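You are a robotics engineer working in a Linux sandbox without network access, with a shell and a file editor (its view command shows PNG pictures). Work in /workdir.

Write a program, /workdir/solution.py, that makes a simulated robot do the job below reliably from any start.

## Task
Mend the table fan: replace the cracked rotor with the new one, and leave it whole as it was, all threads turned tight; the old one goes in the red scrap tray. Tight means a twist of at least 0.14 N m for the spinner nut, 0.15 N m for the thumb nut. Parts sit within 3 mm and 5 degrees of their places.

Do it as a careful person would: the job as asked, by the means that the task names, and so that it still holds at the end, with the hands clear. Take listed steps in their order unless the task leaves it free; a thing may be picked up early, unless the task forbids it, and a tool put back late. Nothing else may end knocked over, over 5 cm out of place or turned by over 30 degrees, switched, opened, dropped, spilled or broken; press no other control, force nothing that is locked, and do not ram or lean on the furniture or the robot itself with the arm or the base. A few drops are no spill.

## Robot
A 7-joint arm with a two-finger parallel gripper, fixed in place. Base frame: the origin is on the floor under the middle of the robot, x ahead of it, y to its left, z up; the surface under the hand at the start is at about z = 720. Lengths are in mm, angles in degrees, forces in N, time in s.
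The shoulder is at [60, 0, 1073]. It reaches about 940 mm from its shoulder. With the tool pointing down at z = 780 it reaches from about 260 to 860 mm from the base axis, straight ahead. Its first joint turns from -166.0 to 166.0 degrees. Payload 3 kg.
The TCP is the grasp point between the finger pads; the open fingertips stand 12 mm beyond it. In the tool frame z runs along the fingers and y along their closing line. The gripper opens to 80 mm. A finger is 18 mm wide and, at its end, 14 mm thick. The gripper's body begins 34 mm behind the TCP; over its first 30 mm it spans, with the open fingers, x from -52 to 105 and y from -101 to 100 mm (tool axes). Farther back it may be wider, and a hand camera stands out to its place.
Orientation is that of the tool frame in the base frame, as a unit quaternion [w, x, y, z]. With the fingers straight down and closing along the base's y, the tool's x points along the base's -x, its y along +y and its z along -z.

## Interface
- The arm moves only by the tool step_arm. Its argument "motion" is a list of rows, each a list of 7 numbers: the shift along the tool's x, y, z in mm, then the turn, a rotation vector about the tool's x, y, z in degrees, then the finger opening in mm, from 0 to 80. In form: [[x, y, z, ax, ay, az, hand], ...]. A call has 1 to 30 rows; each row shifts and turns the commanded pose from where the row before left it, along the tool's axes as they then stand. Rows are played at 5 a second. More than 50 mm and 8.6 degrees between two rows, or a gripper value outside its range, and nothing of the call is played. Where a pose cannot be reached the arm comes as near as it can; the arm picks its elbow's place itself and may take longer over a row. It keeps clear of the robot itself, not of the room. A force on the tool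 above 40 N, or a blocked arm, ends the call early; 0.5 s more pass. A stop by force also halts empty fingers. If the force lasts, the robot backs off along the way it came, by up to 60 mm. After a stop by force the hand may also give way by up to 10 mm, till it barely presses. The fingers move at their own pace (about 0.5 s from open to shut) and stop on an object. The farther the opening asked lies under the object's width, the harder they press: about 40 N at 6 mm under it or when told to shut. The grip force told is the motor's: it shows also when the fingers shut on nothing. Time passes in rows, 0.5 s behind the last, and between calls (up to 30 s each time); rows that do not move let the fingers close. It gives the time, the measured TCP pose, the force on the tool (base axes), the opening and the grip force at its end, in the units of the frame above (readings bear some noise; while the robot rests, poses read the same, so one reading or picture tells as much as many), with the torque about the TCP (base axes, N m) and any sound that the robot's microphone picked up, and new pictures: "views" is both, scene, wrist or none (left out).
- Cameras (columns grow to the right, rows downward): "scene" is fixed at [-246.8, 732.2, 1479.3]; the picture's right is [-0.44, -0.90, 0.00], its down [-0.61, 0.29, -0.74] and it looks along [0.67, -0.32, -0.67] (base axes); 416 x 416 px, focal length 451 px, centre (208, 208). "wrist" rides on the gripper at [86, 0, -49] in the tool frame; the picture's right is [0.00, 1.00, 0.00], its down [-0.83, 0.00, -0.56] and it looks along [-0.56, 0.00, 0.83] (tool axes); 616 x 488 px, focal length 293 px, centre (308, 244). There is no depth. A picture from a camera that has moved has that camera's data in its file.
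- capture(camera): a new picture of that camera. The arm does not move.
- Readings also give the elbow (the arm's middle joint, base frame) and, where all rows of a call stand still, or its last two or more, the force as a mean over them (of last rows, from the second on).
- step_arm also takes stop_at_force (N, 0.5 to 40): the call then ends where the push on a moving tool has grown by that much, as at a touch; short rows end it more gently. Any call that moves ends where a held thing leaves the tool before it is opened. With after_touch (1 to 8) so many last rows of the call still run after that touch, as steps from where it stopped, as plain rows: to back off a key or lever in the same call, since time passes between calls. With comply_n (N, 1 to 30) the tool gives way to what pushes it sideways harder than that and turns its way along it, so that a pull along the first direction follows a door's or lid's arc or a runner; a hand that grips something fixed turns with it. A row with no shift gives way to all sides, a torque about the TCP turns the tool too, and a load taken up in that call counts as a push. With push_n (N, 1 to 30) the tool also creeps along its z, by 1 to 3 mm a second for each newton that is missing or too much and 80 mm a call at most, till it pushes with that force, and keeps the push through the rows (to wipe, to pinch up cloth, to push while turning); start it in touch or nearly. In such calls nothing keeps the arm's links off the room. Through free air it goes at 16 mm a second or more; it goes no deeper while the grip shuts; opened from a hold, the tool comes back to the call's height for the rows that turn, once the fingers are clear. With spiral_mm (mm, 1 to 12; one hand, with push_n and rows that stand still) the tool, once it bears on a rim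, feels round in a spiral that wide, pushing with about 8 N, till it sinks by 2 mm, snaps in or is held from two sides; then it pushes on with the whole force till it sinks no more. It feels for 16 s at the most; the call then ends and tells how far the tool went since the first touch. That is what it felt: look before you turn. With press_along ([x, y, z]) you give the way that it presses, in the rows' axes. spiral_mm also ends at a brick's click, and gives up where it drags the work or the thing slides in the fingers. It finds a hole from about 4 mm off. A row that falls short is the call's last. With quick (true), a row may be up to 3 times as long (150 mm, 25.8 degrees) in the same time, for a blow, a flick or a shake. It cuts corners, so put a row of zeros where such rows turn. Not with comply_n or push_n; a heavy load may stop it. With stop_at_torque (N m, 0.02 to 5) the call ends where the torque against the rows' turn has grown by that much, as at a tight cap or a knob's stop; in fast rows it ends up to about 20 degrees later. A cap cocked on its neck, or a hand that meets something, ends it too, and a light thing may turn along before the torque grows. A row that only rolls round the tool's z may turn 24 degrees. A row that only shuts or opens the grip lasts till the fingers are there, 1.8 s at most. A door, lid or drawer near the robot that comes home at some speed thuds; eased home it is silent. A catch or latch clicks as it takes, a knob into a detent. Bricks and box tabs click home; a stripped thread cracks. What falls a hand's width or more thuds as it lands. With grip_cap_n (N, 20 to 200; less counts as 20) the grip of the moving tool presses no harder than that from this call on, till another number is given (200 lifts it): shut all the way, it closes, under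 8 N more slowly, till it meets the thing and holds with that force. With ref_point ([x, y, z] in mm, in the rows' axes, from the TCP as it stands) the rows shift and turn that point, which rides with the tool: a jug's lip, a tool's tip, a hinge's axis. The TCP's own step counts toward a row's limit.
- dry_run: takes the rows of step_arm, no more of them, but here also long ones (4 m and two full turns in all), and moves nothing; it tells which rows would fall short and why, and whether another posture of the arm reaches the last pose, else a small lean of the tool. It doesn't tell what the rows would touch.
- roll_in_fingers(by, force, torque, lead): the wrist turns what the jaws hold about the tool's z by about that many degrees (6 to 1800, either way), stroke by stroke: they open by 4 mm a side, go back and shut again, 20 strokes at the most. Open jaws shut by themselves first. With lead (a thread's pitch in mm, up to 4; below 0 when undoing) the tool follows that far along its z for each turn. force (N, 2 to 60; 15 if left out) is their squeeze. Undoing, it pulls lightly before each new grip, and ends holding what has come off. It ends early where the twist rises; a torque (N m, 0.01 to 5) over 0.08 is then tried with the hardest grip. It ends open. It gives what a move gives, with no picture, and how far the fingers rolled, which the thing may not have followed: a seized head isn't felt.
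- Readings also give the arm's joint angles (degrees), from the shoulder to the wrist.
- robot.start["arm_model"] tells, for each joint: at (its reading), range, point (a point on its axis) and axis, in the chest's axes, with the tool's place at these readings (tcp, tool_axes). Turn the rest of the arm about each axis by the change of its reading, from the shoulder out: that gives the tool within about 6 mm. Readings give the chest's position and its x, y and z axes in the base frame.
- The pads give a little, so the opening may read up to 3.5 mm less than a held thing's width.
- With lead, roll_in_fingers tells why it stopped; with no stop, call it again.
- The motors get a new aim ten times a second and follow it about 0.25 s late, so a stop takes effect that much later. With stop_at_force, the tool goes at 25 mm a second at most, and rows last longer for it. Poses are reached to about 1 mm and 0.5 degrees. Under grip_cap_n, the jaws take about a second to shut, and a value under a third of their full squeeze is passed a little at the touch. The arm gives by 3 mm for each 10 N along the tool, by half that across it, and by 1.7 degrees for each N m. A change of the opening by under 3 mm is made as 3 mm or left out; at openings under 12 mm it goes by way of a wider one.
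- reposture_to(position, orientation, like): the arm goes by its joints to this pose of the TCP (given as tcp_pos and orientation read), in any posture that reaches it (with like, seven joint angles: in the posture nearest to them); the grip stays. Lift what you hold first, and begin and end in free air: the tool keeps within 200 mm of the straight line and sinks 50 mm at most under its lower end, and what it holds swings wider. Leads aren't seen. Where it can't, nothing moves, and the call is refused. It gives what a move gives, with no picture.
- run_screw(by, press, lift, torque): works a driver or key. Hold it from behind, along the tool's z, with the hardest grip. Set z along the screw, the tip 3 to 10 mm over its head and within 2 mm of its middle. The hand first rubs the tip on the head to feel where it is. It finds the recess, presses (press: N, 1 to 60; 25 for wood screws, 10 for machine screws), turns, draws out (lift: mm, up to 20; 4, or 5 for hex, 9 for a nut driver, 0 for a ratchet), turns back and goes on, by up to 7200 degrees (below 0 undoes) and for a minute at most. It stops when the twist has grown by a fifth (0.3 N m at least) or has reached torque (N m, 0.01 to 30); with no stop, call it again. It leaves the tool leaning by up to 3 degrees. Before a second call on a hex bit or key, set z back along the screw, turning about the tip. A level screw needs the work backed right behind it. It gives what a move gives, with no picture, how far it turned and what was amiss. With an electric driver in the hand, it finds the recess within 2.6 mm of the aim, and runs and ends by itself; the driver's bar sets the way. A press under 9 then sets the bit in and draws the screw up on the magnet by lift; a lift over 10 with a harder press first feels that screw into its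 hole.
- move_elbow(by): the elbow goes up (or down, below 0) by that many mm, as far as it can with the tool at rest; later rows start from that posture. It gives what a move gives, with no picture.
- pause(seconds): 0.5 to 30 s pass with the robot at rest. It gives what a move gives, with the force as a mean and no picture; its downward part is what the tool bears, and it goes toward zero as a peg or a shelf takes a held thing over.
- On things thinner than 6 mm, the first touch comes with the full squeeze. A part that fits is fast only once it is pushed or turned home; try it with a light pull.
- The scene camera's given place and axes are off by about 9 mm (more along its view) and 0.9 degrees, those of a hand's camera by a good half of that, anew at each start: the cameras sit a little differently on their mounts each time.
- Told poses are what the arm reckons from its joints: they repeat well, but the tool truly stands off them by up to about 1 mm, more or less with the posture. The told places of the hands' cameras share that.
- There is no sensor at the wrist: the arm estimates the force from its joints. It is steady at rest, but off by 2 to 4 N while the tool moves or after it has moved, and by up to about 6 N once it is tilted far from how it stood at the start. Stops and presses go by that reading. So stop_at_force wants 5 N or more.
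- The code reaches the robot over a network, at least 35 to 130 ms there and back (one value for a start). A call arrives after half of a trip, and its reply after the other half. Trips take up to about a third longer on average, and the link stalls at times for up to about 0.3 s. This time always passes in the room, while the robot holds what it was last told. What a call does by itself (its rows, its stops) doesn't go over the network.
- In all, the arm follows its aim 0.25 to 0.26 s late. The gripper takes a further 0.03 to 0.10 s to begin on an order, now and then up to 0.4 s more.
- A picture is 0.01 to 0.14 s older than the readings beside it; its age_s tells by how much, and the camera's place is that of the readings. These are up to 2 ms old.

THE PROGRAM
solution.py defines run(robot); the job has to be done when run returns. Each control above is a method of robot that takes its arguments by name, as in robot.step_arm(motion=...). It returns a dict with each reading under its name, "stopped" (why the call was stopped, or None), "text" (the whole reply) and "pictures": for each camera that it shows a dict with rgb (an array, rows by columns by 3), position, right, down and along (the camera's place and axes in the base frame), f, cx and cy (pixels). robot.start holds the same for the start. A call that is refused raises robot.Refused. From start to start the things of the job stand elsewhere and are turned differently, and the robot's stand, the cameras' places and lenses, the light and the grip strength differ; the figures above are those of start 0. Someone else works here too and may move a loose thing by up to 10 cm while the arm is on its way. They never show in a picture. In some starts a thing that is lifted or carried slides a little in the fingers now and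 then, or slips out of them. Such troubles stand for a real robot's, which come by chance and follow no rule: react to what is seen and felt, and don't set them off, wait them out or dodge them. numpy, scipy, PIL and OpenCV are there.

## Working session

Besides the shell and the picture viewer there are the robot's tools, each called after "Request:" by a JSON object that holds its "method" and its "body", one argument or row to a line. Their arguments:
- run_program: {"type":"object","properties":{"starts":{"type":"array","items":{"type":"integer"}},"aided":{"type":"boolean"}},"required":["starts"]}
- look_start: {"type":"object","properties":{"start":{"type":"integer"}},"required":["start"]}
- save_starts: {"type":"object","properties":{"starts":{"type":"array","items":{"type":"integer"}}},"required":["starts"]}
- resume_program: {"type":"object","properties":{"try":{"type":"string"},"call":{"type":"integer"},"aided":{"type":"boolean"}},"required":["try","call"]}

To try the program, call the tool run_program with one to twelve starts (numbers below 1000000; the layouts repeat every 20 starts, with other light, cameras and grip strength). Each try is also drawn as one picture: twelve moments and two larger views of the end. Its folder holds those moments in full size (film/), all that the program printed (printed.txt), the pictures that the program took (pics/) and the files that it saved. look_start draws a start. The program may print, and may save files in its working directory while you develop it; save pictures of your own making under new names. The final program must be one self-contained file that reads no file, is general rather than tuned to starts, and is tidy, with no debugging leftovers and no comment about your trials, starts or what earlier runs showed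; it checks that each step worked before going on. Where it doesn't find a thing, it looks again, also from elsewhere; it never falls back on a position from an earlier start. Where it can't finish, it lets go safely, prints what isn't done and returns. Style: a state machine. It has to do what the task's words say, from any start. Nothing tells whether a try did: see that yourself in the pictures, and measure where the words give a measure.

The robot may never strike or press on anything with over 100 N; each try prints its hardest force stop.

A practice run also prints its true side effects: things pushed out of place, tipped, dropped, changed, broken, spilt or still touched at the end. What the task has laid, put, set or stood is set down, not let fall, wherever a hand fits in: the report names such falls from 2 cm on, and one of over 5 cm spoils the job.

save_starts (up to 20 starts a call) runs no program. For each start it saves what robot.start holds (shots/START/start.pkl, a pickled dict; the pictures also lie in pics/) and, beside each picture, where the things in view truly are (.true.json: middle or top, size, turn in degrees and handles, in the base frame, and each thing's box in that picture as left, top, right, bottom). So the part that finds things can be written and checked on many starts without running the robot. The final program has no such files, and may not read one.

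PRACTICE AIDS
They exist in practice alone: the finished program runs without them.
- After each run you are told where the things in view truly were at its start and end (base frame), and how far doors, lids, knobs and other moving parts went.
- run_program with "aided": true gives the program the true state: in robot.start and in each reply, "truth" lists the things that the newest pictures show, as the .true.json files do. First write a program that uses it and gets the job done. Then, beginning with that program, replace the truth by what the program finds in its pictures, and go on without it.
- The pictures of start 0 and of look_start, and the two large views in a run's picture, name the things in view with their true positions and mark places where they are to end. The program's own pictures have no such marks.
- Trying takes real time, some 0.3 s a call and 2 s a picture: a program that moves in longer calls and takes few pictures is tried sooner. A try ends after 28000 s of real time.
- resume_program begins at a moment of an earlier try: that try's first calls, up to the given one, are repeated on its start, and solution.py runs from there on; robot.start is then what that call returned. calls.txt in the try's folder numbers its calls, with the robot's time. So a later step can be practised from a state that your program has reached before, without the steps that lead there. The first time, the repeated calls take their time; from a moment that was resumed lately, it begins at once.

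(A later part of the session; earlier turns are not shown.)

```bash
cd /workdir; python3 -c "
import pickle,json,numpy as np
for i in range(20):
    s=pickle.load(open(f'shots/{i}/start.pkl','rb'))
    T={}
    for c in ['scene','wrist']:
        for t in json.load(open(f'shots/{i}/pics/000_{c}.true.json'))['things']:
            T[t['name']]=t
    f=np.array(T['spinner nut']['centre'][:2]); 
    R=np.array([[1,-1],[1,1]])/2**.5
    g=lambda n,k='centre': (np.round(R@np.array(T[n][k][:2])).tolist(),T[n]['yaw']) if n in T else None
    print(i,'fan',f,g('spinner nut'),T['front grille']['yaw'],'tray',g('fan scrap','top'),'rot',g('new rotor'),'leaf',g('leaflet'), 'f',s['pictures']['wrist']['f'],s['pictures']['scene']['f'], set(T)-{'cracked rotor','fan scrap','front grille','new rotor','spinner nut','thumb nut','teal table fan','leaflet','red scrap tray'})
" | sed 's/\.0\b//g'
python3 -c "
import pickle,json,numpy as np
from scipy.spatial.transform import Rotation as Ro
for i in range(20):
    s=pickle.load(open(f'/workdir/shots/{i}/start.pkl','rb'))
    p=s['pictures']['wrist']; q=s['orientation']; R=Ro.from_quat([*q[1:],q[0]]).as_matrix()
    print(i,np.round(R.T@(p['position']-s['tcp_pos']),1),np.round(R.T@p['along'],3),np.round(R.T@p['right'],3),p['f'],np.round(s['pictures']['scene']['position']))
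"
```

```text
0 fan [484. 442.] ([30, 655], -45) -45 tray ([334, 655], -81) rot ([-268, 689], -166) leaf None f 292.6 450.7 set()
1 fan [343. 371.] ([-20, 505], -45) -45 tray ([308, 532], -40) rot ([-368, 413], 84) leaf ([-58, 769], -50) f 292.6 471.4 set()
2 fan [520. 477.] ([30, 705], -45) -45 tray ([339, 687], -53) rot ([-321, 670], -89) leaf None f 292.6 452.2 set()
3 fan [484. 442.] ([30, 655], -45) -45 tray ([314, 670], -16) rot ([-218, 682], 143) leaf None f 292.6 425 set()
4 fan [449. 477.] ([-20, 655], -45) -45 tray ([304, 706], -31) rot ([-308, 687], -10) leaf None f 292.6 477.2 set()
5 fan [414. 442.] ([-20, 605], -45) -45 tray ([306, 691], -22) rot ([-260, 581], 32) leaf None f 292.6 422.3 set()
6 fan [484. 371.] ([80, 605], -45) -45 tray ([404, 624], -75) rot ([-171, 704], 19) leaf None f 292.6 446.8 set()
7 fan [308. 407.] ([-70, 506], -45) -45 tray ([209, 490], -28) rot ([-445, 525], -171) leaf ([-42, 826], -45) f 292.6 462.8 set()
8 fan [449. 477.] ([-20, 655], -45) -45 tray ([245, 633], -52) rot ([-306, 653], -51) leaf None f 292.6 571.5 set()
9 fan [414. 371.] ([30, 555], -45) -45 tray ([362, 694], -27) rot ([-332, 514], 58) leaf None f 292.6 482 set()
10 fan [378. 407.] ([-21, 555], -45) -45 tray ([321, 610], -47) rot ([-306, 507], 137) leaf None f 292.6 434.5 set()
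11 fan [343. 371.] ([-20, 505], -45) -45 tray ([274, 602], -53) rot ([-281, 453], 172) leaf None f 292.6 571.5 set()
12 fan [414. 513.] ([-70, 655], -45) -45 tray ([216, 709], -27) rot ([-330, 629], -39) leaf None f 292.6 520.3 set()
13 fan [414. 371.] ([30, 555], -45) -45 tray ([296, 518], -45) rot ([-280, 563], -51) leaf None f 292.6 435.6 set()
14 fan [378. 407.] ([-21, 555], -45) -45 tray ([295, 528], -34) rot ([-359, 508], 74) leaf None f 292.6 571.5 set()
15 fan [414. 371.] ([30, 555], -45) -45 tray ([339, 540], -15) rot ([-216, 593], -134) leaf None f 292.6 445.6 set()
16 fan [555. 442.] ([80, 705], -45) -45 tray ([360, 811], -38) rot ([-188, 666], 31) leaf None f 292.6 520.6 set()
17 fan [414. 371.] ([30, 555], -45) -45 tray ([375, 571], -73) rot ([-325, 539], 94) leaf None f 292.6 457.2 set()
18 fan [378. 407.] ([-21, 555], -45) -45 tray ([329, 535], -23) rot ([-267, 544], -158) leaf None f 292.6 484 set()
19 fan [343. 442.] ([-70, 555], -45) -45 tray ([247, 605], -53) rot ([-308, 641], 120) leaf None f 292.6 431.7 set()
0 [ 85.7   0.  -48.6] [-0.562  0.     0.827] [0. 1. 0.] 292.6 [-247.  732. 1479.]
1 [ 86.    0.2 -48.6] [-0.562  0.001  0.827] [-0.     1.    -0.002] 292.6 [-576.  629. 1320.]
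2 [ 85.6  -0.2 -48.6] [-0.563 -0.001  0.827] [-0.002  1.     0.   ] 292.6 [ 163.  375. 1866.]
3 [ 85.9   0.3 -48.6] [-0.562 -0.     0.827] [-0.001  1.     0.   ] 292.6 [ -94.  451. 1659.]
4 [ 86.3   0.4 -48.6] [-0.563  0.     0.826] [0. 1. 0.] 292.6 [-326.  626. 1495.]
5 [ 86.2  -0.4 -48.5] [-0.563  0.     0.827] [-0.001  1.    -0.001] 292.6 [ 743. -321. 1534.]
6 [ 86.2  -0.1 -48.7] [-0.562 -0.     0.827] [0. 1. 0.] 292.6 [ 399.  112. 1856.]
7 [ 86.2   0.1 -48.4] [-0.564  0.     0.825] [0.001 1.    0.   ] 292.6 [-344.  548. 1679.]
8 [ 85.9  -0.2 -48.9] [-0.561 -0.     0.828] [-0.  1.  0.] 292.6 [-514.  590. 1776.]
9 [ 86.2  -0.1 -48.7] [-0.562 -0.     0.827] [-0.  1. -0.] 292.6 [ 122.  259. 1916.]
10 [ 86.1  -0.3 -48.4] [-0.562  0.002  0.827] [-0.     1.    -0.002] 292.6 [ 624. -296. 1571.]
11 [ 86.2  -0.1 -48.7] [-0.562 -0.     0.827] [0.002 1.    0.002] 292.6 [-788.  608. 1561.]
12 [ 85.9   0.  -48.3] [-0.563  0.     0.827] [0.001 1.    0.001] 292.6 [ 232.  334. 1868.]
13 [ 86.3   0.4 -48.6] [-0.563 -0.     0.826] [-0.002  1.    -0.001] 292.6 [-329.  535. 1426.]
14 [ 86.4  -0.2 -48.5] [-0.563 -0.002  0.826] [-0.001  1.     0.002] 292.6 [-474. 1030. 1698.]
15 [ 85.8  -0.1 -48.9] [-0.561  0.001  0.828] [ 0.001  1.    -0.   ] 292.6 [-247.  452. 1526.]
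16 [ 86.1   0.3 -48.3] [-0.561  0.     0.828] [0. 1. 0.] 292.6 [-293.  505. 1386.]
17 [ 86.1   0.  -48.7] [-0.563  0.001  0.826] [ 0.001  1.    -0.001] 292.6 [ 779. -326. 1577.]
18 [ 86.6  -0.7 -48. ] [-0.563  0.003  0.827] [ 0.003  1.    -0.001] 292.6 [-383.  265. 1458.]
19 [ 85.8  -0.3 -48.5] [-0.564  0.003  0.826] [ 0.002  1.    -0.002] 292.6 [ 243. -294. 1526.]
```

```bash
cd /workdir; mkdir -p dev; cat > dev/xlib.py <<'EOF'
import numpy as np, cv2, pickle
from scipy.spatial.transform import Rotation as Rot

def down(yaw):
    return Rot.from_euler('z', yaw, degrees=True).as_matrix() @ np.diag([-1., 1., -1.])
CAM_P = np.array([86., 0, -48.6])
CAM_R = np.array([[0, 1, 0], [-.827, 0, -.562], [-.562, 0, .827]]).T
class X:
    def __init__(s, robot):
        s.r = robot; s.take(robot.start); s.g = min(80, robot.start['gripper_width']); s.n = 0; s.log=[]
    def take(s, o):
        s.o = o; s.p = np.array(o['tcp_pos'], float); q = o['orientation']
        s.R = Rot.from_quat([*q[1:], q[0]]).as_matrix(); return o
    def rows(s, p, R, g, step=45, astep=8):
        d = np.asarray(p, float) - s.p; rv = Rot.from_matrix(s.R.T @ R).as_rotvec()
        roll = np.linalg.norm(rv[:2]) < 1e-2
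        n = int(max(1, np.ceil(np.linalg.norm(d) / step), np.ceil(np.degrees(np.linalg.norm(rv)) / astep)))
        Rk = s.R.copy(); out = []
        for i in range(n):
            out.append([*(Rk.T @ d / n), *np.degrees(rv / n), g]); Rk = Rk @ Rot.from_rotvec(rv / n).as_matrix()
        return [[float(v) for v in r] for r in out]
    def go(s, p, R=None, g=None, step=45, **kw):
        if g is not None: s.g = g
        if R is None: R = s.R
        rows = s.rows(p, R, s.g, step)
        for i in range(0, len(rows), 30):
            o = s.take(s.r.step_arm(motion=rows[i:i+30], **kw))
            if o['stopped']: print('STOP', o['stopped']); break
        return o
    def step(s, rows, **kw):
        s.g = rows[-1][6]
        return s.take(s.r.step_arm(motion=[[float(v) for v in r] for r in rows], **kw))
    def grip(s, g, n=1, **kw):
        return s.step([[0,0,0,0,0,0,g]]*n, **kw)
    def shot(s, name, cam='wrist'):
        o = s.r.capture(camera=cam); pic = o['pictures'][cam]
        cv2.imwrite(f'x_{name}.png', pic['rgb'][:, :, ::-1])
        pickle.dump(dict(pic=pic, p=s.p, R=s.R, truth=o.get('truth'), g=s.o['gripper_width']), open(f'x_{name}.pkl', 'wb'))
        return o
    def aim(s, target, dist, yaw, pitch):
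        """camera looks at target from dist along yaw, pitch (deg below the horizon)"""
        y, p = np.radians([yaw, pitch])
        al = np.array([np.cos(y)*np.cos(p), np.sin(y)*np.cos(p), -np.sin(p)])
        ri = np.array([-np.sin(y), np.cos(y), 0]); dn = np.cross(al, ri)
        Rc = np.array([ri, dn, al]).T
        R = Rc @ CAM_R.T; U,_,V = np.linalg.svd(R); R = U@V
        return np.asarray(target) - dist*al - R @ CAM_P, R
    def say(s, tag=''):
        o = s.o
        print(tag, 't', o['time_s'], 'p', o['tcp_pos'], 'F', o['wrist_force'], 'T', o['wrist_torque'], 'w', o['gripper_width'], 'ff', o['finger_force'], 'j7', o['joint angles'][6], 'stop', o['stopped'])
def thing(o, name):
    t = o['truth']; t = t['things'] if isinstance(t, dict) else t
    return [x for x in t if x['name'] == name]
EOF
cat > dev/e1.py <<'EOF'
def run(robot):
    x = X(robot)
    print(type(robot.start['truth']), str(robot.start['truth'])[:300])
    c = np.array(thing(robot.start, 'spinner nut')[0]['centre'])
    L = np.array([554, 614, 853.])
    o=x.go(*x.aim(L+[-25,-25,0], 300, 45, 40)); print(o['text']); print(list(o)); x.shot('leaf')
    for k,(a,b) in enumerate([(-1,1),(1,1),(1,-1),(-1,-1)]):
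        x.go(*x.aim(L+[-25,-25,0]+a*np.array([70,-70,0])+b*np.array([20,20,55]), 200, 45, 42)); x.say(); x.shot(f'leaf{k}')
    x.go(*x.aim(c, 260, 45, 90)); x.say(); x.shot('top')
    for yaw in (45, 135, -45):
        x.go([c[0],c[1],1000], down(yaw)); x.say()
        x.go([c[0],c[1],930], down(yaw)); x.say(); o=x.shot(f'fan{yaw}')
        x.go([c[0],c[1],1000], down(yaw)); x.say()
    print(o['text'], list(o))
    for t in thing(robot.start, 'thumb nut'):
        p = np.array(t['centre']); 
        x.go([p[0],p[1],1000], down(45))
        x.go([p[0],p[1],915], down(45)); x.say(); x.shot(f'nut{int(p[0])}')
        x.go([p[0],p[1],1000], down(45))
    x.go(*x.aim([197,436,860], 170, 45, 35)); x.say(); x.shot('side')
    p = np.array(thing(robot.start, 'new rotor')[0]['handles'][0])
    x.go([p[0],p[1],1000], down(90))
    x.go([p[0],p[1],790], down(90)); x.say(); x.shot('rot')
    x.go(*x.aim(p, 150, 90, 90)); x.say(); x.shot('rottop')
EOF
cat dev/xlib.py dev/e1.py > solution.py
```

```text
(no output)
```

Request:
{"method": "run_program", "body": {
  "starts": [7],
  "aided": true
}}

```text
start 7: the program ran to its end; ended at 47 s after 43 calls; force stops 0; side effects: none; picture: runs/002_start7/film.png
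truly, at the start (base frame, mm): new rotor middle [56.0, 686.0, 739.0], turned -171.0 degrees; front grille middle [316.0, 415.0, 875.0], turned -45.0 degrees; spinner nut middle [308.0, 407.0, 856.0], turned -45.0 degrees; thumb nut middle [388.0, 487.0, 867.0], turned -45.0 degrees; thumb nut middle [197.0, 436.0, 867.0], turned -45.0 degrees; thumb nut middle [337.0, 296.0, 867.0], turned -45.0 degrees; cracked rotor middle [312.0, 408.0, 827.0], turned -45.0 degrees; fan scrap top [494.0, 199.0, 724.0], turned -28.0 degrees; teal table fan middle [316.0, 415.0, 794.0], turned -45.0 degrees; red scrap tray middle [494.0, 199.0, 737.0], turned -28.0 degrees; leaflet middle [554.0, 614.0, 853.0], turned -45.0 degrees
truly, at the end (base frame, mm): new rotor middle [56.0, 686.0, 739.0], turned -171.0 degrees; front grille middle [316.0, 415.0, 875.0], turned -45.0 degrees; thumb nut middle [388.0, 487.0, 867.0], turned -45.0 degrees; fan scrap top [494.0, 199.0, 724.0], turned -28.0 degrees; teal table fan middle [316.0, 415.0, 794.0], turned -45.0 degrees
chest position: [-0.1, -0.2, 1072.8]
chest axes: [[1.0, 0.0, 0.0], [0.0, 1.0, 0.0], [0.0, 0.0, 1.0]]
['stopped', 'text', 'time_s', 'tcp_pos', 'orientation', 'wrist_force', 'wrist_torque', 'gripper_width', 'finger_force', 'joint angles', 'elbow', "joints allow a turn about the tool's z of", 'chest position', 'chest axes', 'truth', 'pictures']
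 t 3.3 p [441.5, 641.1, 1015.2] F [1.6, -1.1, 1.8] T [0.13, 0.09, -0.01] w 80.2 ff 0.1 j7 19.7 stop None
 t 5.1 p [581.6, 501.0, 1013.5] F [0.6, -3.1, 1.8] T [0.39, 0.11, 0.17] w 80.2 ff 0.0 j7 -1.2 stop None
 t 6.4 p [541.4, 461.1, 905.6] F [1.3, -0.8, 1.4] T [0.16, 0.09, 0.1] w 80.2 ff 0.2 j7 -0.7 stop None
 t 8.2 p [402.2, 602.0, 905.0] F [0.4, -0.5, 0.1] T [0.12, -0.11, 0.06] w 80.2 ff 0.1 j7 22.4 stop None
 t 10.1 p [339.0, 436.7, 1026.7] F [-0.1, 0.4, 1.2] T [0.27, -0.03, -0.07] w 80.2 ff 0.1 j7 9.9 stop None
 t 11.8 p [307.4, 406.7, 1000.1] F [2.8, 0.7, 0.3] T [0.1, 0.24, 0.06] w 80.2 ff 0.0 j7 13.0 stop None
 t 12.9 p [308.7, 407.7, 930.1] F [0.1, -0.5, 1.1] T [0.21, -0.1, 0.07] w 80.2 ff 0.1 j7 13.7 stop None
 t 14.0 p [307.7, 406.2, 999.5] F [-1.5, 0.5, 2.0] T [0.04, -0.17, -0.02] w 80.2 ff 0.1 j7 12.6 stop None
 t 17.1 p [307.8, 407.6, 999.6] F [-0.6, 0.2, 0.9] T [0.08, -0.09, 0.11] w 80.2 ff 0.1 j7 -77.1 stop None
 t 18.1 p [308.2, 407.6, 929.8] F [-1.5, 0.2, 0.5] T [-0.1, -0.14, -0.02] w 80.2 ff 0.2 j7 -76.6 stop None
 t 19.3 p [307.6, 406.3, 1001.0] F [0.5, 0.6, 0.6] T [0.1, -0.01, -0.07] w 80.2 ff 0.0 j7 -76.6 stop None
 t 24.5 p [307.9, 406.8, 1000.5] F [1.2, -0.1, 1.4] T [0.07, 0.09, 0.09] w 80.2 ff 0.0 j7 102.2 stop None
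 t 25.5 p [308.5, 407.3, 929.5] F [0.3, -0.5, -0.7] T [0.41, 0.06, 0.09] w 80.2 ff 0.2 j7 103.4 stop None
 t 26.6 p [307.8, 406.1, 1000.3] F [-2.9, 0.9, -0.7] T [-0.04, -0.37, 0.0] w 80.2 ff 0.1 j7 102.0 stop None
taken ['stopped', 'text', 'taken', 'truth', 'pictures']
 t 30.8 p [388.1, 487.0, 914.6] F [-1.4, 1.1, -1.0] T [0.03, -0.26, 0.02] w 80.2 ff 0.1 j7 14.1 stop None
 t 34.7 p [197.6, 436.7, 914.9] F [0.0, -1.2, -0.1] T [0.33, -0.09, 0.09] w 80.2 ff 0.1 j7 27.9 stop None
 t 38.6 p [336.9, 295.9, 914.3] F [-1.2, 0.3, 2.8] T [0.12, -0.19, 0.14] w 80.2 ff 0.0 j7 1.7 stop None
 t 41.3 p [167.6, 407.1, 942.6] F [0.4, -0.2, 2.6] T [0.15, -0.04, 0.08] w 80.2 ff 0.0 j7 41.6 stop None
 t 45.1 p [58.4, 691.4, 789.6] F [0.7, -0.1, 1.2] T [0.14, -0.04, 0.03] w 80.2 ff 0.1 j7 18.1 stop None
 t 46.8 p [58.7, 718.6, 805.1] F [0.5, 1.0, 3.9] T [0.21, -0.11, 0.05] w 80.2 ff 0.1 j7 6.3 stop None
```

```bash
cd /workdir; ls runs/002_start7 runs/002_start7/*/ | head -80; head -22 runs/002_start7/printed.txt | cut -c1-300; head -5 runs/002_start7/calls.txt | cut -c1-300
cat > dev/mont.py <<'EOF'
import sys, cv2, numpy as np
def mont(ims, cols, out, scale=1):
    ims=[cv2.imread(i) if isinstance(i,str) else i for i in ims]
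    h=max(i.shape[0] for i in ims); w=max(i.shape[1] for i in ims)
    ims=[cv2.copyMakeBorder(i,0,h-i.shape[0],0,w-i.shape[1],cv2.BORDER_CONSTANT) for i in ims]
    while len(ims)%cols: ims.append(np.zeros_like(ims[0]))
    m=np.vstack([np.hstack(ims[r:r+cols]) for r in range(0,len(ims),cols)])
    if scale!=1: m=cv2.resize(m,None,fx=scale,fy=scale,interpolation=cv2.INTER_CUBIC if scale>1 else cv2.INTER_AREA)
    cv2.imwrite(out,m)
if __name__=='__main__':
    mont(sys.argv[3:],int(sys.argv[1]),'/workdir/tmp/m.png',float(sys.argv[2]))
EOF
python3 - <<'EOF'
import sys; sys.path.insert(0,'/workdir/dev')
from mont import *
import glob
fs=glob.glob('/workdir/runs/002_start7/**/x_leaf*.png',recursive=True); print(fs)
mont([cv2.imread(f)[::-1,::-1] for f in sorted(fs)[1:]],2,'/workdir/tmp/m.png',1.3)
EOF
```

```text
runs/002_start7:
calls.txt
film
film.png
pics
printed.txt
solution.py
x_fan-45.pkl
x_fan-45.png
x_fan135.pkl
x_fan135.png
x_fan45.pkl
x_fan45.png
x_leaf.pkl
x_leaf.png
x_leaf0.pkl
x_leaf0.png
x_leaf1.pkl
x_leaf1.png
x_leaf2.pkl
x_leaf2.png
x_leaf3.pkl
x_leaf3.png
x_nut197.pkl
x_nut197.png
x_nut337.pkl
x_nut337.png
x_nut388.pkl
x_nut388.png
x_rot.pkl
x_rot.png
x_rottop.pkl
x_rottop.png
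x_side.pkl
x_side.png
x_top.pkl
x_top.png

runs/002_start7/film/:
00_0s.png
01_5s.png
02_10s.png
03_10s.png
04_17s.png
05_24s.png
06_30s.png
07_35s.png
08_40s.png
09_40s.png
10_45s.png
11_47s.png

runs/002_start7/pics/:
000_scene.json
000_scene.png
000_wrist.json
000_wrist.png
002_wrist.json
002_wrist.png
004_wrist.json
004_wrist.png
007_wrist.json
007_wrist.png
009_wrist.json
009_wrist.png
011_wrist.json
011_wrist.png
014_wrist.json
014_wrist.png
017_wrist.json
017_wrist.png
022_wrist.json
022_wrist.png
027_wrist.json
027_wrist.png
032_wrist.json
032_wrist.png
037_wrist.json
037_wrist.png
041_wrist.json
<class 'list'> [{'name': 'new rotor', 'centre': [56.0, 686.0, 739.0], 'size': [166.0, 165.0, 38.0], 'yaw': -171.0, 'tilt': 0, 'foot_top_z': [720.0, 758.0], 'handles': [[58.0, 690.0, 751.0]]}, {'name': 'front grille', 'centre': [316.0, 415.0, 875.0], 'size': [219.0, 227.0, 40.0], 'yaw': -45.0, 'tilt'
time_s: 1.8
tcp_pos: [434.2, 494.6, 1023.1]
orientation: [0.128, -0.382, 0.914, 0.053]
wrist_force: [1.3, -1.9, 1.8]
wrist_torque: [0.31, 0.13, 0.1]
gripper_width: 80.2
finger_force: 0.1
joint angles: [50.5, 8.4, 2.7, 120.2, -4.4, 35.8, 11.1]
elbow: [138.0, 101.0, 1373.9]
joints allow a turn about the tool's z of: [110.0, -220.0]
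chest position: [-0.1, -0.2, 1072.8]
chest axes: [[1.0, 0.0, 0.0], [0.0, 1.0, 0.0], [0.0, 0.0, 1.0]]
['stopped', 'text', 'time_s', 'tcp_pos', 'orientation', 'wrist_force', 'wrist_torque', 'gripper_width', 'finger_force', 'joint angles', 'elbow', "joints allow a turn about the tool's z of", 'chest position', 'chest axes', 'truth', 'pictures']
 t 3.3 p [441.5, 641.1, 1015.2] F [1.6, -1.1, 1.8] T [0.13, 0.09, -0.01] w 80.2 ff 0.1 j7 19.7 stop None
 t 5.1 p [581.6, 501.0, 1013.5] F [0.6, -3.1, 1.8] T [0.39, 0.11, 0.17] w 80.2 ff 0.0 j7 -1.2 stop None
 t 6.4 p [541.4, 461.1, 905.6] F [1.3, -0.8, 1.4] T [0.16, 0.09, 0.1] w 80.2 ff 0.2 j7 -0.7 stop None
 t 8.2 p [402.2, 602.0, 905.0] F [0.4, -0.5, 0.1] T [0.12, -0.11, 0.06] w 80.2 ff 0.1 j7 22.4 stop None
 t 10.1 p [339.0, 436.7, 1026.7] F [-0.1, 0.4, 1.2] T [0.27, -0.03, -0.07] w 80.2 ff 0.1 j7 9.9 stop None
 t 11.8 p [307.4, 406.7, 1000.1] F [2.8, 0.7, 0.3] T [0.1, 0.24, 0.06] w 80.2 ff 0.0 j7 13.0 stop None
 t 12.9 p [308.7, 407.7, 930.1] F [0.1, -0.5, 1.1] T [0.21, -0.1, 0.07] w 80.2 ff 0.1 j7 13.7 stop None
 t 14.0 p [307.7, 406.2, 999.5] F [-1.5, 0.5, 2.0] T [0.04, -0.17, -0.02] w 80.2 ff 0.1 j7 12.6 stop None
1 1.8 s step_arm
2 1.9 s capture
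3 3.3 s step_arm
4 3.4 s capture
5 5.1 s step_arm
['/workdir/runs/002_start7/x_leaf2.png', '/workdir/runs/002_start7/x_leaf0.png', '/workdir/runs/002_start7/x_leaf3.png', '/workdir/runs/002_start7/x_leaf1.png', '/workdir/runs/002_start7/x_leaf.png']
```

View /workdir/tmp/m.png

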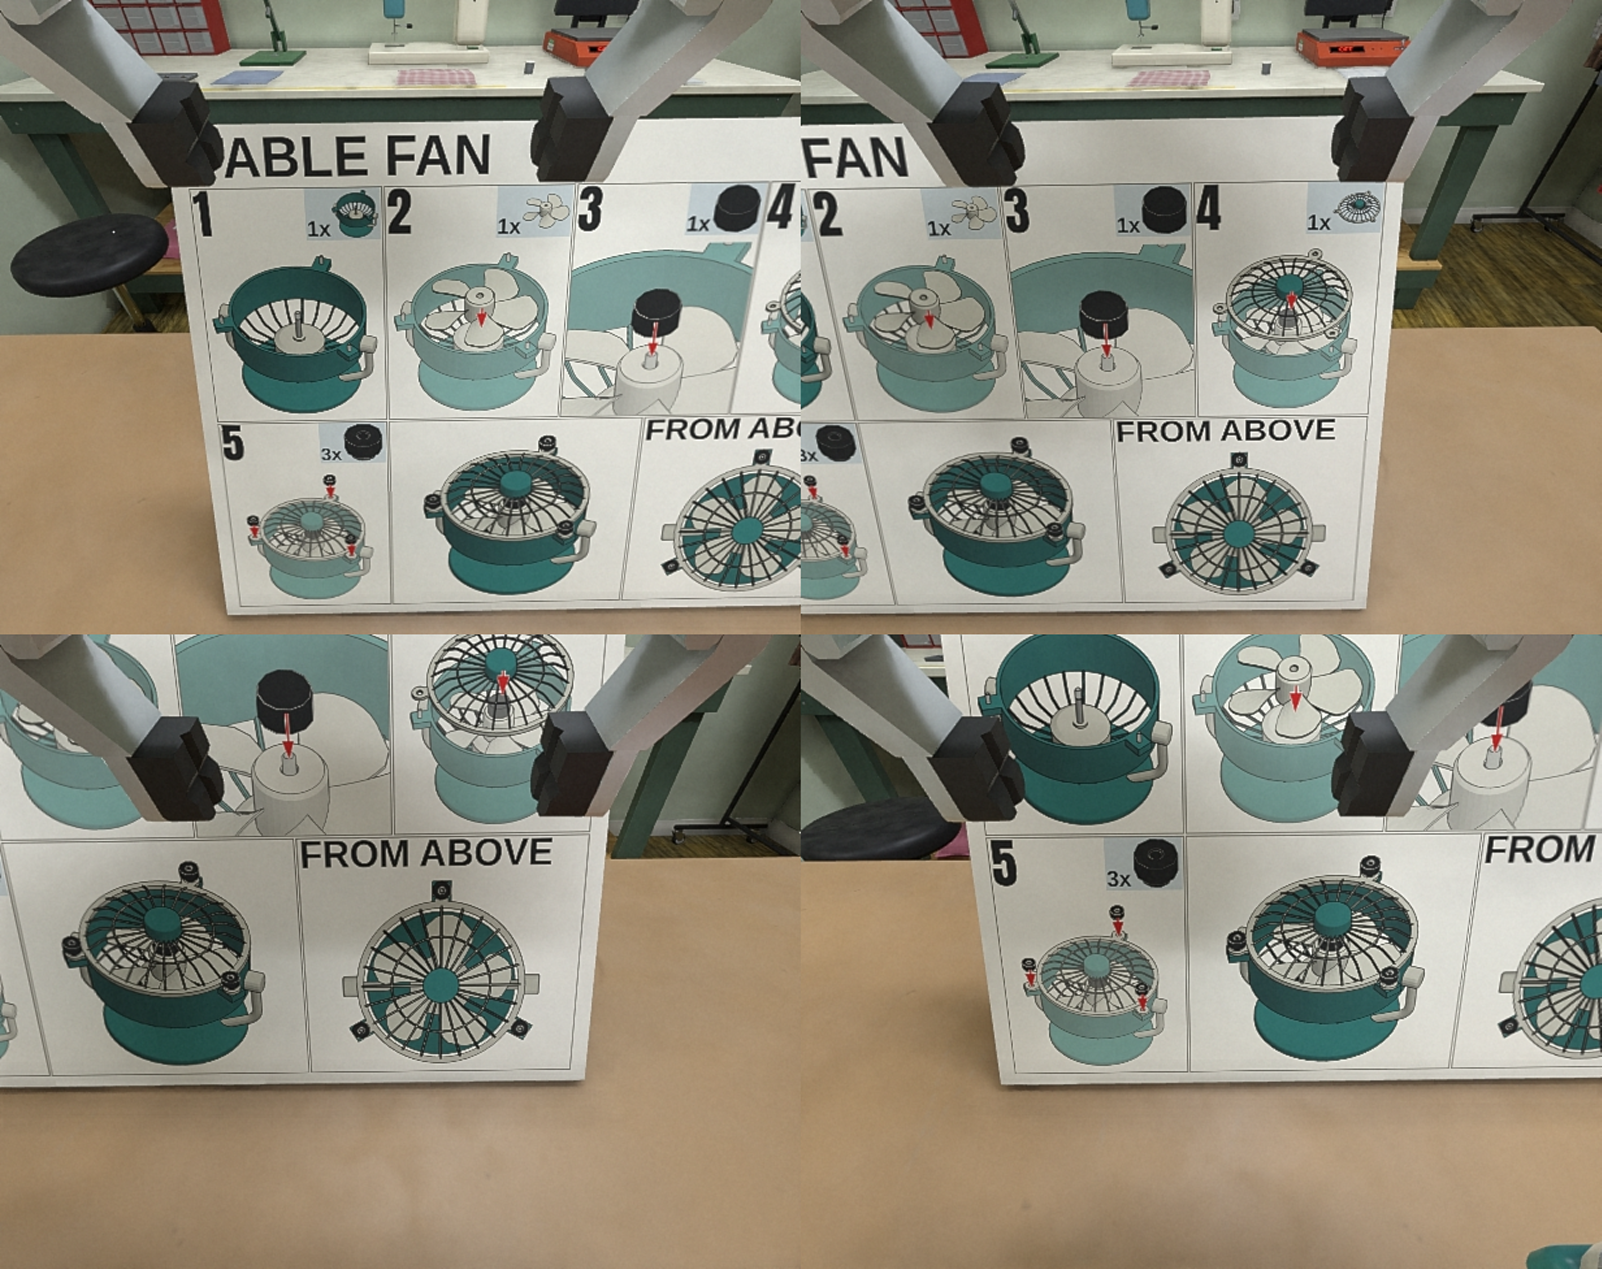

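```bash
cd /workdir/runs/002_start7; python3 ../../dev/mont.py 3 1 x_top.png x_fan45.png x_fan135.png x_nut197.png x_nut337.png x_nut388.png x_side.png x_rot.png x_rottop.png
```

```text
(no output)
```

View /workdir/tmp/m.png

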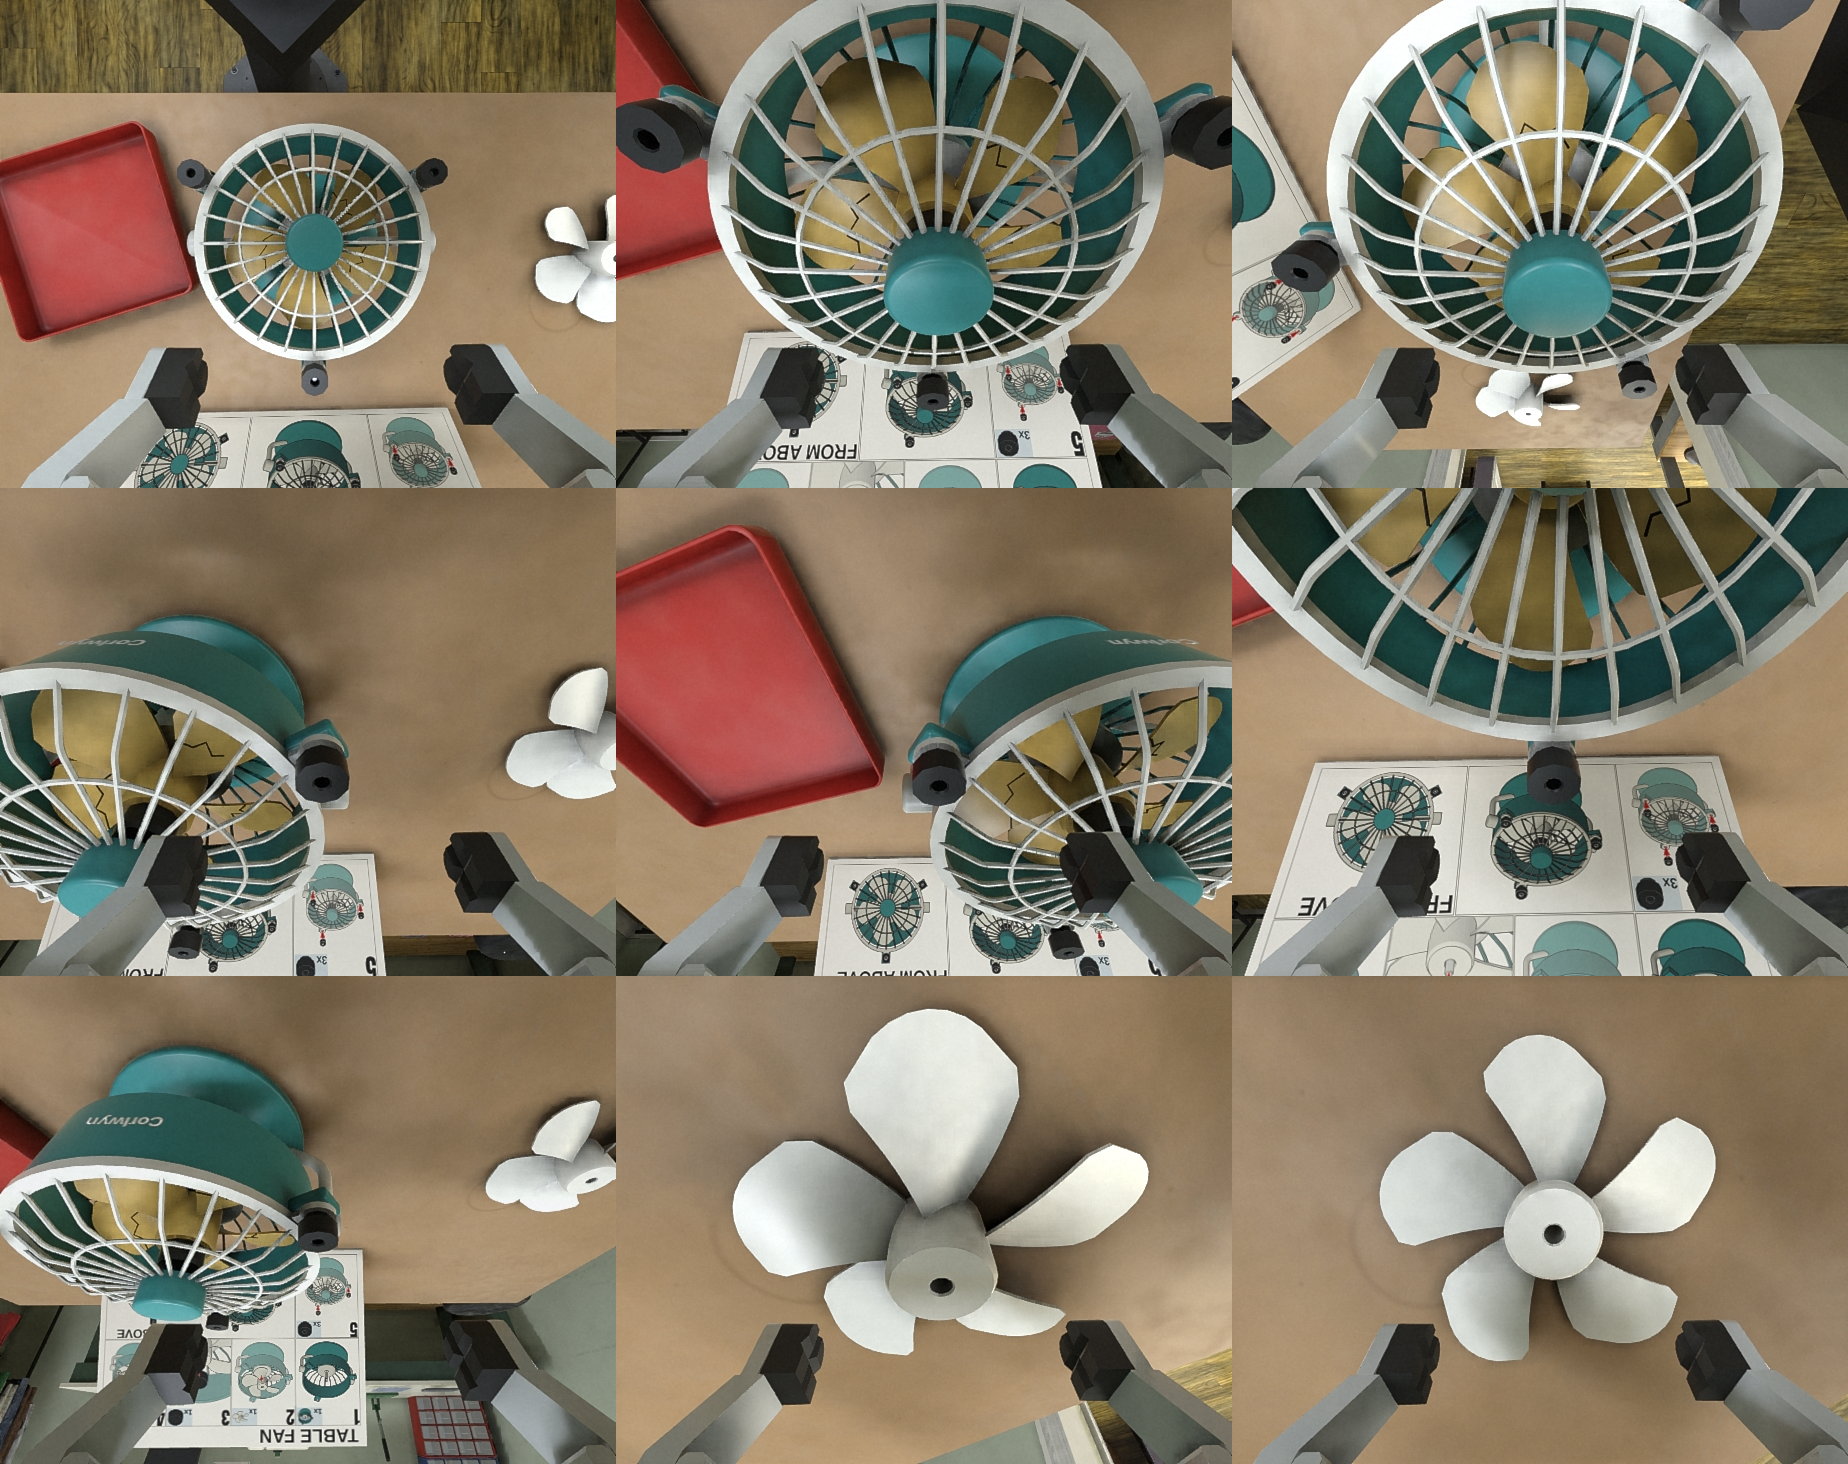

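```bash
cd /workdir; cat > dev/e2.py <<'EOF'
def run(robot):
    x = X(robot)
    c = np.array([307.6,406.6,0])
    p = np.array([197.0,436.2,867])
    x.go([p[0],p[1],960], down(-15), g=40); x.say()
    x.go([p[0],p[1],900], down(-15), g=40); x.say(); x.shot('a')
    x.go([p[0],p[1],874], down(-15), g=34, stop_at_force=8); x.say(); x.shot('b')
    x.grip(0, grip_cap_n=20); x.say(); x.shot('c')
    x.grip(32, grip_cap_n=200); x.say()
    for k in range(8):
        o = x.take(robot.roll_in_fingers(by=-180, lead=-1, torque=0.5)); print(o['text']); x.shot(f'r{k}')
        print(thing(o,'thumb nut') if 'truth' in o else None)
        if o['gripper_width']<26: break
EOF
cat dev/xlib.py dev/e2.py > solution.py
```

```text
(no output)
```

Request:
{"method": "run_program", "body": {
  "starts": [7],
  "aided": true
}}

```text
start 7: the program ran to its end; ended at 197 s after 24 calls; force stops 0; side effects: none; picture: runs/003_start7/film.png
truly, at the start (base frame, mm): new rotor middle [56.0, 686.0, 739.0], turned -171.0 degrees; front grille middle [316.0, 415.0, 875.0], turned -45.0 degrees; spinner nut middle [308.0, 407.0, 856.0], turned -45.0 degrees; thumb nut middle [388.0, 487.0, 867.0], turned -45.0 degrees; thumb nut middle [197.0, 436.0, 867.0], turned -45.0 degrees; thumb nut middle [337.0, 296.0, 867.0], turned -45.0 degrees; cracked rotor middle [312.0, 408.0, 827.0], turned -45.0 degrees; fan scrap top [494.0, 199.0, 724.0], turned -28.0 degrees; teal table fan middle [316.0, 415.0, 794.0], turned -45.0 degrees; red scrap tray middle [494.0, 199.0, 737.0], turned -28.0 degrees; leaflet middle [554.0, 614.0, 853.0], turned -45.0 degrees
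truly, at the end (base frame, mm): new rotor middle [56.0, 686.0, 739.0], turned -171.0 degrees; front grille middle [304.0, 423.0, 875.0], turned -42.0 degrees; spinner nut middle [296.0, 415.0, 856.0], turned -42.0 degrees; thumb nut middle [372.0, 500.0, 867.0], turned -42.0 degrees; thumb nut middle [185.0, 438.0, 871.0], turned -66.0 degrees; thumb nut middle [332.0, 307.0, 867.0], turned -42.0 degrees; cracked rotor middle [301.0, 417.0, 827.0], turned -44.0 degrees; teal table fan middle [304.0, 424.0, 794.0], turned -42.0 degrees; leaflet middle [554.0, 614.0, 853.0], turned -45.0 degrees; red scrap tray middle [494.0, 199.0, 737.0], turned -28.0 degrees
]
wrist_force: [1.9, 0.4, 1.0]
mean force: [1.89, 0.41, 1.01]
wrist_torque: [0.03, 0.17, 0.08]
gripper_width: 32.3
finger_force: 0.1
joint angles: [5.8, 10.1, 66.3, 144.6, -17.1, 33.7, -185.0]
elbow: [140.0, 84.0, 1377.8]
chest position: [-0.1, -0.2, 1072.8]
chest axes: [[1.0, 0.0, 0.0], [0.0, 1.0, 0.0], [0.0, 0.0, 1.0]]
fingers rolled: -180.0
strokes: 3
[{'name': 'thumb nut', 'centre': [372.0, 500.0, 867.0], 'size': [23.0, 23.0, 16.0], 'yaw': -42.0, 'tilt': 0, 'foot_top_z': [859.0, 875.0]}, {'name': 'thumb nut', 'centre': [185.0, 438.0, 870.0], 'size': [23.0, 23.0, 16.0], 'yaw': -67.0, 'tilt': 0, 'foot_top_z': [862.0, 878.0]}, {'name': 'thumb nut', 'centre': [332.0, 307.0, 867.0], 'size': [23.0, 23.0, 16.0], 'yaw': -42.0, 'tilt': 0, 'foot_top_z': [859.0, 875.0]}]
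time_s: 179.2
tcp_pos: [184.9, 438.4, 888.6]
orientation: [0.008, 0.699, 0.716, -0.007]
wrist_force: [0.5, -0.5, 1.4]
mean force: [0.51, -0.41, 1.42]
wrist_torque: [0.09, 0.05, 0.06]
gripper_width: 32.7
finger_force: 0.1
joint angles: [6.6, 9.5, 65.8, 144.7, -16.4, 33.6, -185.4]
elbow: [136.1, 85.1, 1378.9]
chest position: [-0.1, -0.2, 1072.8]
chest axes: [[1.0, 0.0, 0.0], [0.0, 1.0, 0.0], [0.0, 0.0, 1.0]]
fingers rolled: -180.0
strokes: 2
[{'name': 'thumb nut', 'centre': [372.0, 500.0, 867.0], 'size': [23.0, 23.0, 16.0], 'yaw': -42.0, 'tilt': 0, 'foot_top_z': [859.0, 875.0]}, {'name': 'thumb nut', 'centre': [185.0, 438.0, 870.0], 'size': [23.0, 23.0, 16.0], 'yaw': 113.0, 'tilt': 0, 'foot_top_z': [862.0, 878.0]}, {'name': 'thumb nut', 'centre': [332.0, 307.0, 867.0], 'size': [23.0, 23.0, 16.0], 'yaw': -42.0, 'tilt': 0, 'foot_top_z': [859.0, 875.0]}]
time_s: 196.7
tcp_pos: [184.6, 437.7, 889.6]
orientation: [0.008, 0.699, 0.716, -0.007]
wrist_force: [0.1, 0.8, 1.1]
mean force: [0.11, 0.81, 1.16]
wrist_torque: [-0.09, -0.01, -0.04]
gripper_width: 32.7
finger_force: 0.1
joint angles: [6.3, 9.0, 66.1, 144.9, -15.8, 33.5, -185.8]
elbow: [133.9, 84.2, 1380.0]
chest position: [-0.1, -0.2, 1072.8]
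chest axes: [[1.0, 0.0, 0.0], [0.0, 1.0, 0.0], [0.0, 0.0, 1.0]]
fingers rolled: -180.0
strokes: 2
[{'name': 'thumb nut', 'centre': [372.0, 500.0, 867.0], 'size': [23.0, 23.0, 16.0], 'yaw': -42.0, 'tilt': 0, 'foot_top_z': [859.0, 875.0]}, {'name': 'thumb nut', 'centre': [185.0, 438.0, 871.0], 'size': [23.0, 23.0, 16.0], 'yaw': -66.0, 'tilt': 0, 'foot_top_z': [863.0, 879.0]}, {'name': 'thumb nut', 'centre': [332.0, 307.0, 867.0], 'size': [23.0, 23.0, 16.0], 'yaw': -42.0, 'tilt': 0, 'foot_top_z': [859.0, 875.0]}]
```

```bash
cd /workdir/runs/003_start7; grep -v -e chest -e elbow -e 'mean force' -e finger_force printed.txt | sed "s/{'name': 'thumb nut', //g; s/'size[^]]*\], //g; s/, 'tilt[^}]*}//g" | head -62;  python3 ../../dev/mont.py 3 0.8 x_a.png x_b.png x_c.png x_r0.png x_r1.png x_r7.png
```

```text
 t 1.7 p [196.6, 435.9, 959.4] F [2.5, -0.5, 2.0] T [0.2, 0.09, 0.11] w 39.9 ff 0.1 j7 85.5 stop None
 t 2.7 p [197.9, 436.2, 900.4] F [-1.0, 0.0, 0.9] T [0.17, -0.05, 0.06] w 39.9 ff 0.0 j7 87.9 stop None
 t 4.6 p [196.7, 436.9, 874.1] F [-0.3, -0.8, 1.5] T [0.19, 0.0, 0.21] w 33.8 ff 0.0 j7 91.0 stop None
 t 5.9 p [196.5, 436.4, 874.1] F [-0.3, -1.2, 1.6] T [0.18, -0.04, 0.07] w 21.7 ff 20.4 j7 91.0 stop None
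 t 7.1 p [196.5, 436.4, 874.1] F [0.1, -0.6, 1.5] T [0.26, -0.03, 0.13] w 31.5 ff 0.0 j7 91.1 stop None
time_s: 22.1
tcp_pos: [195.9, 434.1, 876.8]
orientation: [0.007, 0.863, -0.505, 0.002]
wrist_force: [-8.8, -0.8, 4.8]
wrist_torque: [0.24, -0.23, 0.0]
gripper_width: 33.8
joint angles: [42.0, 6.1, 29.8, 145.6, -6.0, 30.1, -42.4]
fingers rolled: -107.0
strokes: 3
stopped: the twist at the wrist rose to the torque asked for
['centre': [389.0, 493.0, 867.0], 'yaw': -46.0, 'centre': [197.0, 445.0, 867.0], 'yaw': 50.0, 'centre': [334.0, 303.0, 867.0], 'yaw': -46.0]
time_s: 78.4
tcp_pos: [187.9, 436.1, 886.3]
orientation: [0.01, 0.862, -0.506, 0.002]
wrist_force: [-0.1, -1.1, 2.4]
wrist_torque: [0.15, -0.07, 0.01]
gripper_width: 53.6
joint angles: [36.2, 4.9, 36.8, 145.3, -5.5, 32.1, -41.6]
fingers rolled: -180.0
strokes: 5
['centre': [374.0, 499.0, 867.0], 'yaw': -42.0, 'centre': [186.0, 439.0, 868.0], 'yaw': -83.0, 'centre': [332.0, 306.0, 867.0], 'yaw': -42.0]
time_s: 90.5
tcp_pos: [184.1, 442.2, 886.5]
orientation: [0.002, 0.506, 0.862, -0.01]
wrist_force: [2.3, -0.4, 2.7]
wrist_torque: [0.18, 0.22, 0.07]
gripper_width: 32.7
joint angles: [3.5, 13.3, 68.4, 143.7, -22.1, 34.6, -209.1]
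fingers rolled: -180.0
strokes: 2
['centre': [374.0, 499.0, 867.0], 'yaw': -42.0, 'centre': [186.0, 439.0, 868.0], 'yaw': 97.0, 'centre': [332.0, 306.0, 867.0], 'yaw': -42.0]
time_s: 109.2
tcp_pos: [187.8, 435.9, 887.7]
orientation: [0.003, 0.505, 0.863, -0.011]
wrist_force: [0.2, 0.1, 1.6]
wrist_torque: [0.12, -0.01, -0.01]
gripper_width: 32.7
joint angles: [-1.4, 13.5, 72.5, 144.6, -23.1, 34.8, -209.2]
fingers rolled: -180.0
strokes: 2
['centre': [374.0, 499.0, 867.0], 'yaw': -42.0, 'centre': [186.0, 439.0, 869.0], 'yaw': -83.0, 'centre': [332.0, 306.0, 867.0], 'yaw': -42.0]
time_s: 127.8
tcp_pos: [184.2, 441.2, 888.4]
orientation: [0.002, 0.501, 0.865, -0.011]
wrist_force: [1.3, 0.8, 1.9]
wrist_torque: [0.02, 0.13, -0.12]
gripper_width: 32.7
joint angles: [-0.6, 15.1, 72.3, 143.5, -25.2, 35.8, -207.5]
fingers rolled: -180.0
strokes: 2
['centre': [373.0, 499.0, 867.0], 'yaw': -42.0, 'centre': [186.0, 438.0, 869.0], 'yaw': 97.0, 'centre': [332.0, 306.0, 867.0], 'yaw': -42.0]
time_s: 161.0
tcp_pos: [184.9, 437.9, 887.7]
orientation: [0.006, 0.699, 0.715, -0.009]
wrist_force: [1.9, 0.4, 1.0]
wrist_torque: [0.03, 0.17, 0.08]
gripper_width: 32.3
```

View /workdir/tmp/m.png

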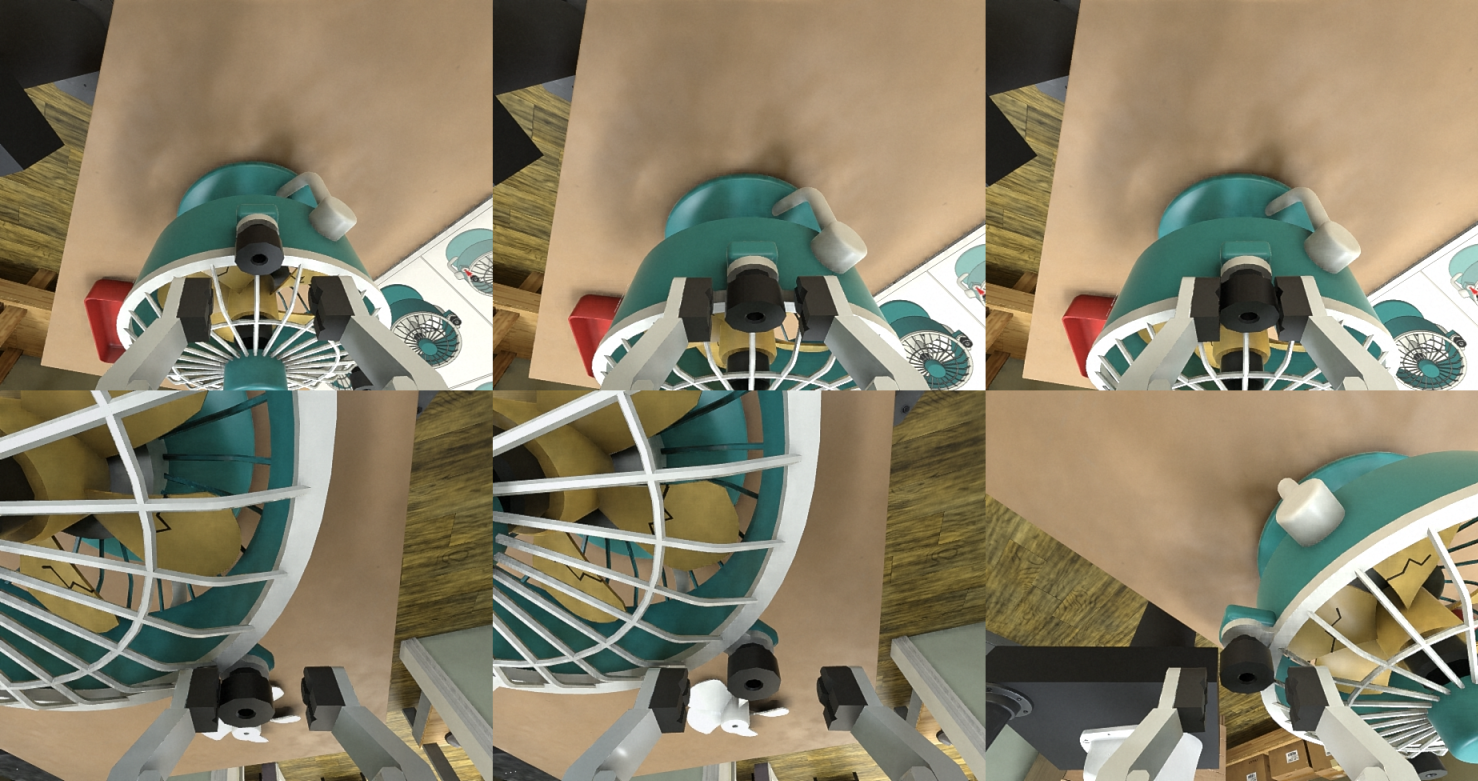

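```bash
cd /workdir; cat > dev/e3.py <<'EOF'
def run(robot):
    x = X(robot)
    c = np.array(thing(robot.start, 'spinner nut')[0]['centre'])
    # commanded versus measured
    x.go([c[0],c[1],1000], down(45)); x.say()
    for k in range(6):
        x.step([[20,0,0,0,0,0,80]]); x.say('a'); x.step([[-20,0,0,0,0,0,80]]); x.say('b')
    for k in range(3):
        x.step([[0,0,0,0,0,0,80]]); x.say('z')
    for k in range(4):
        x.step([[0.3,0,0,0,0,0,80]]); x.say('s')
    for k in range(2):
        x.step([[0,0,0,0,0,-22.5,80]]*4); x.say('r');  x.step([[0,0,0,0,0,22.5,80]]*4); x.say('r')
    k=0
    for z in (1000, 940):
      for yaw in ((-45,0,45,90,135,180,225) if z==1000 else (225,180,135,90,45,0,-45)):
        x.go([c[0],c[1],z], down(yaw)); x.grip(80); x.say(); x.shot(f'cal{k:02d}'); k+=1
    for t in thing(robot.start, 'thumb nut')[1:2]:
        p = np.array(t['centre']); 
        x.go([p[0],p[1],960], down(-15))
        for yaw in (-15,30,75,120,165):
            x.go([p[0],p[1],895], down(yaw), g=40); x.grip(40); x.say(); x.shot(f'cal{k:02d}'); k+=1
    x.go([p[0],p[1],1000], down(45),g=80)
    for g in (80,60,40,20,0):
        x.grip(g); x.say(); x.shot(f'g{g}')
EOF
cat dev/xlib.py dev/e3.py > solution.py
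```

```text
(no output)
```

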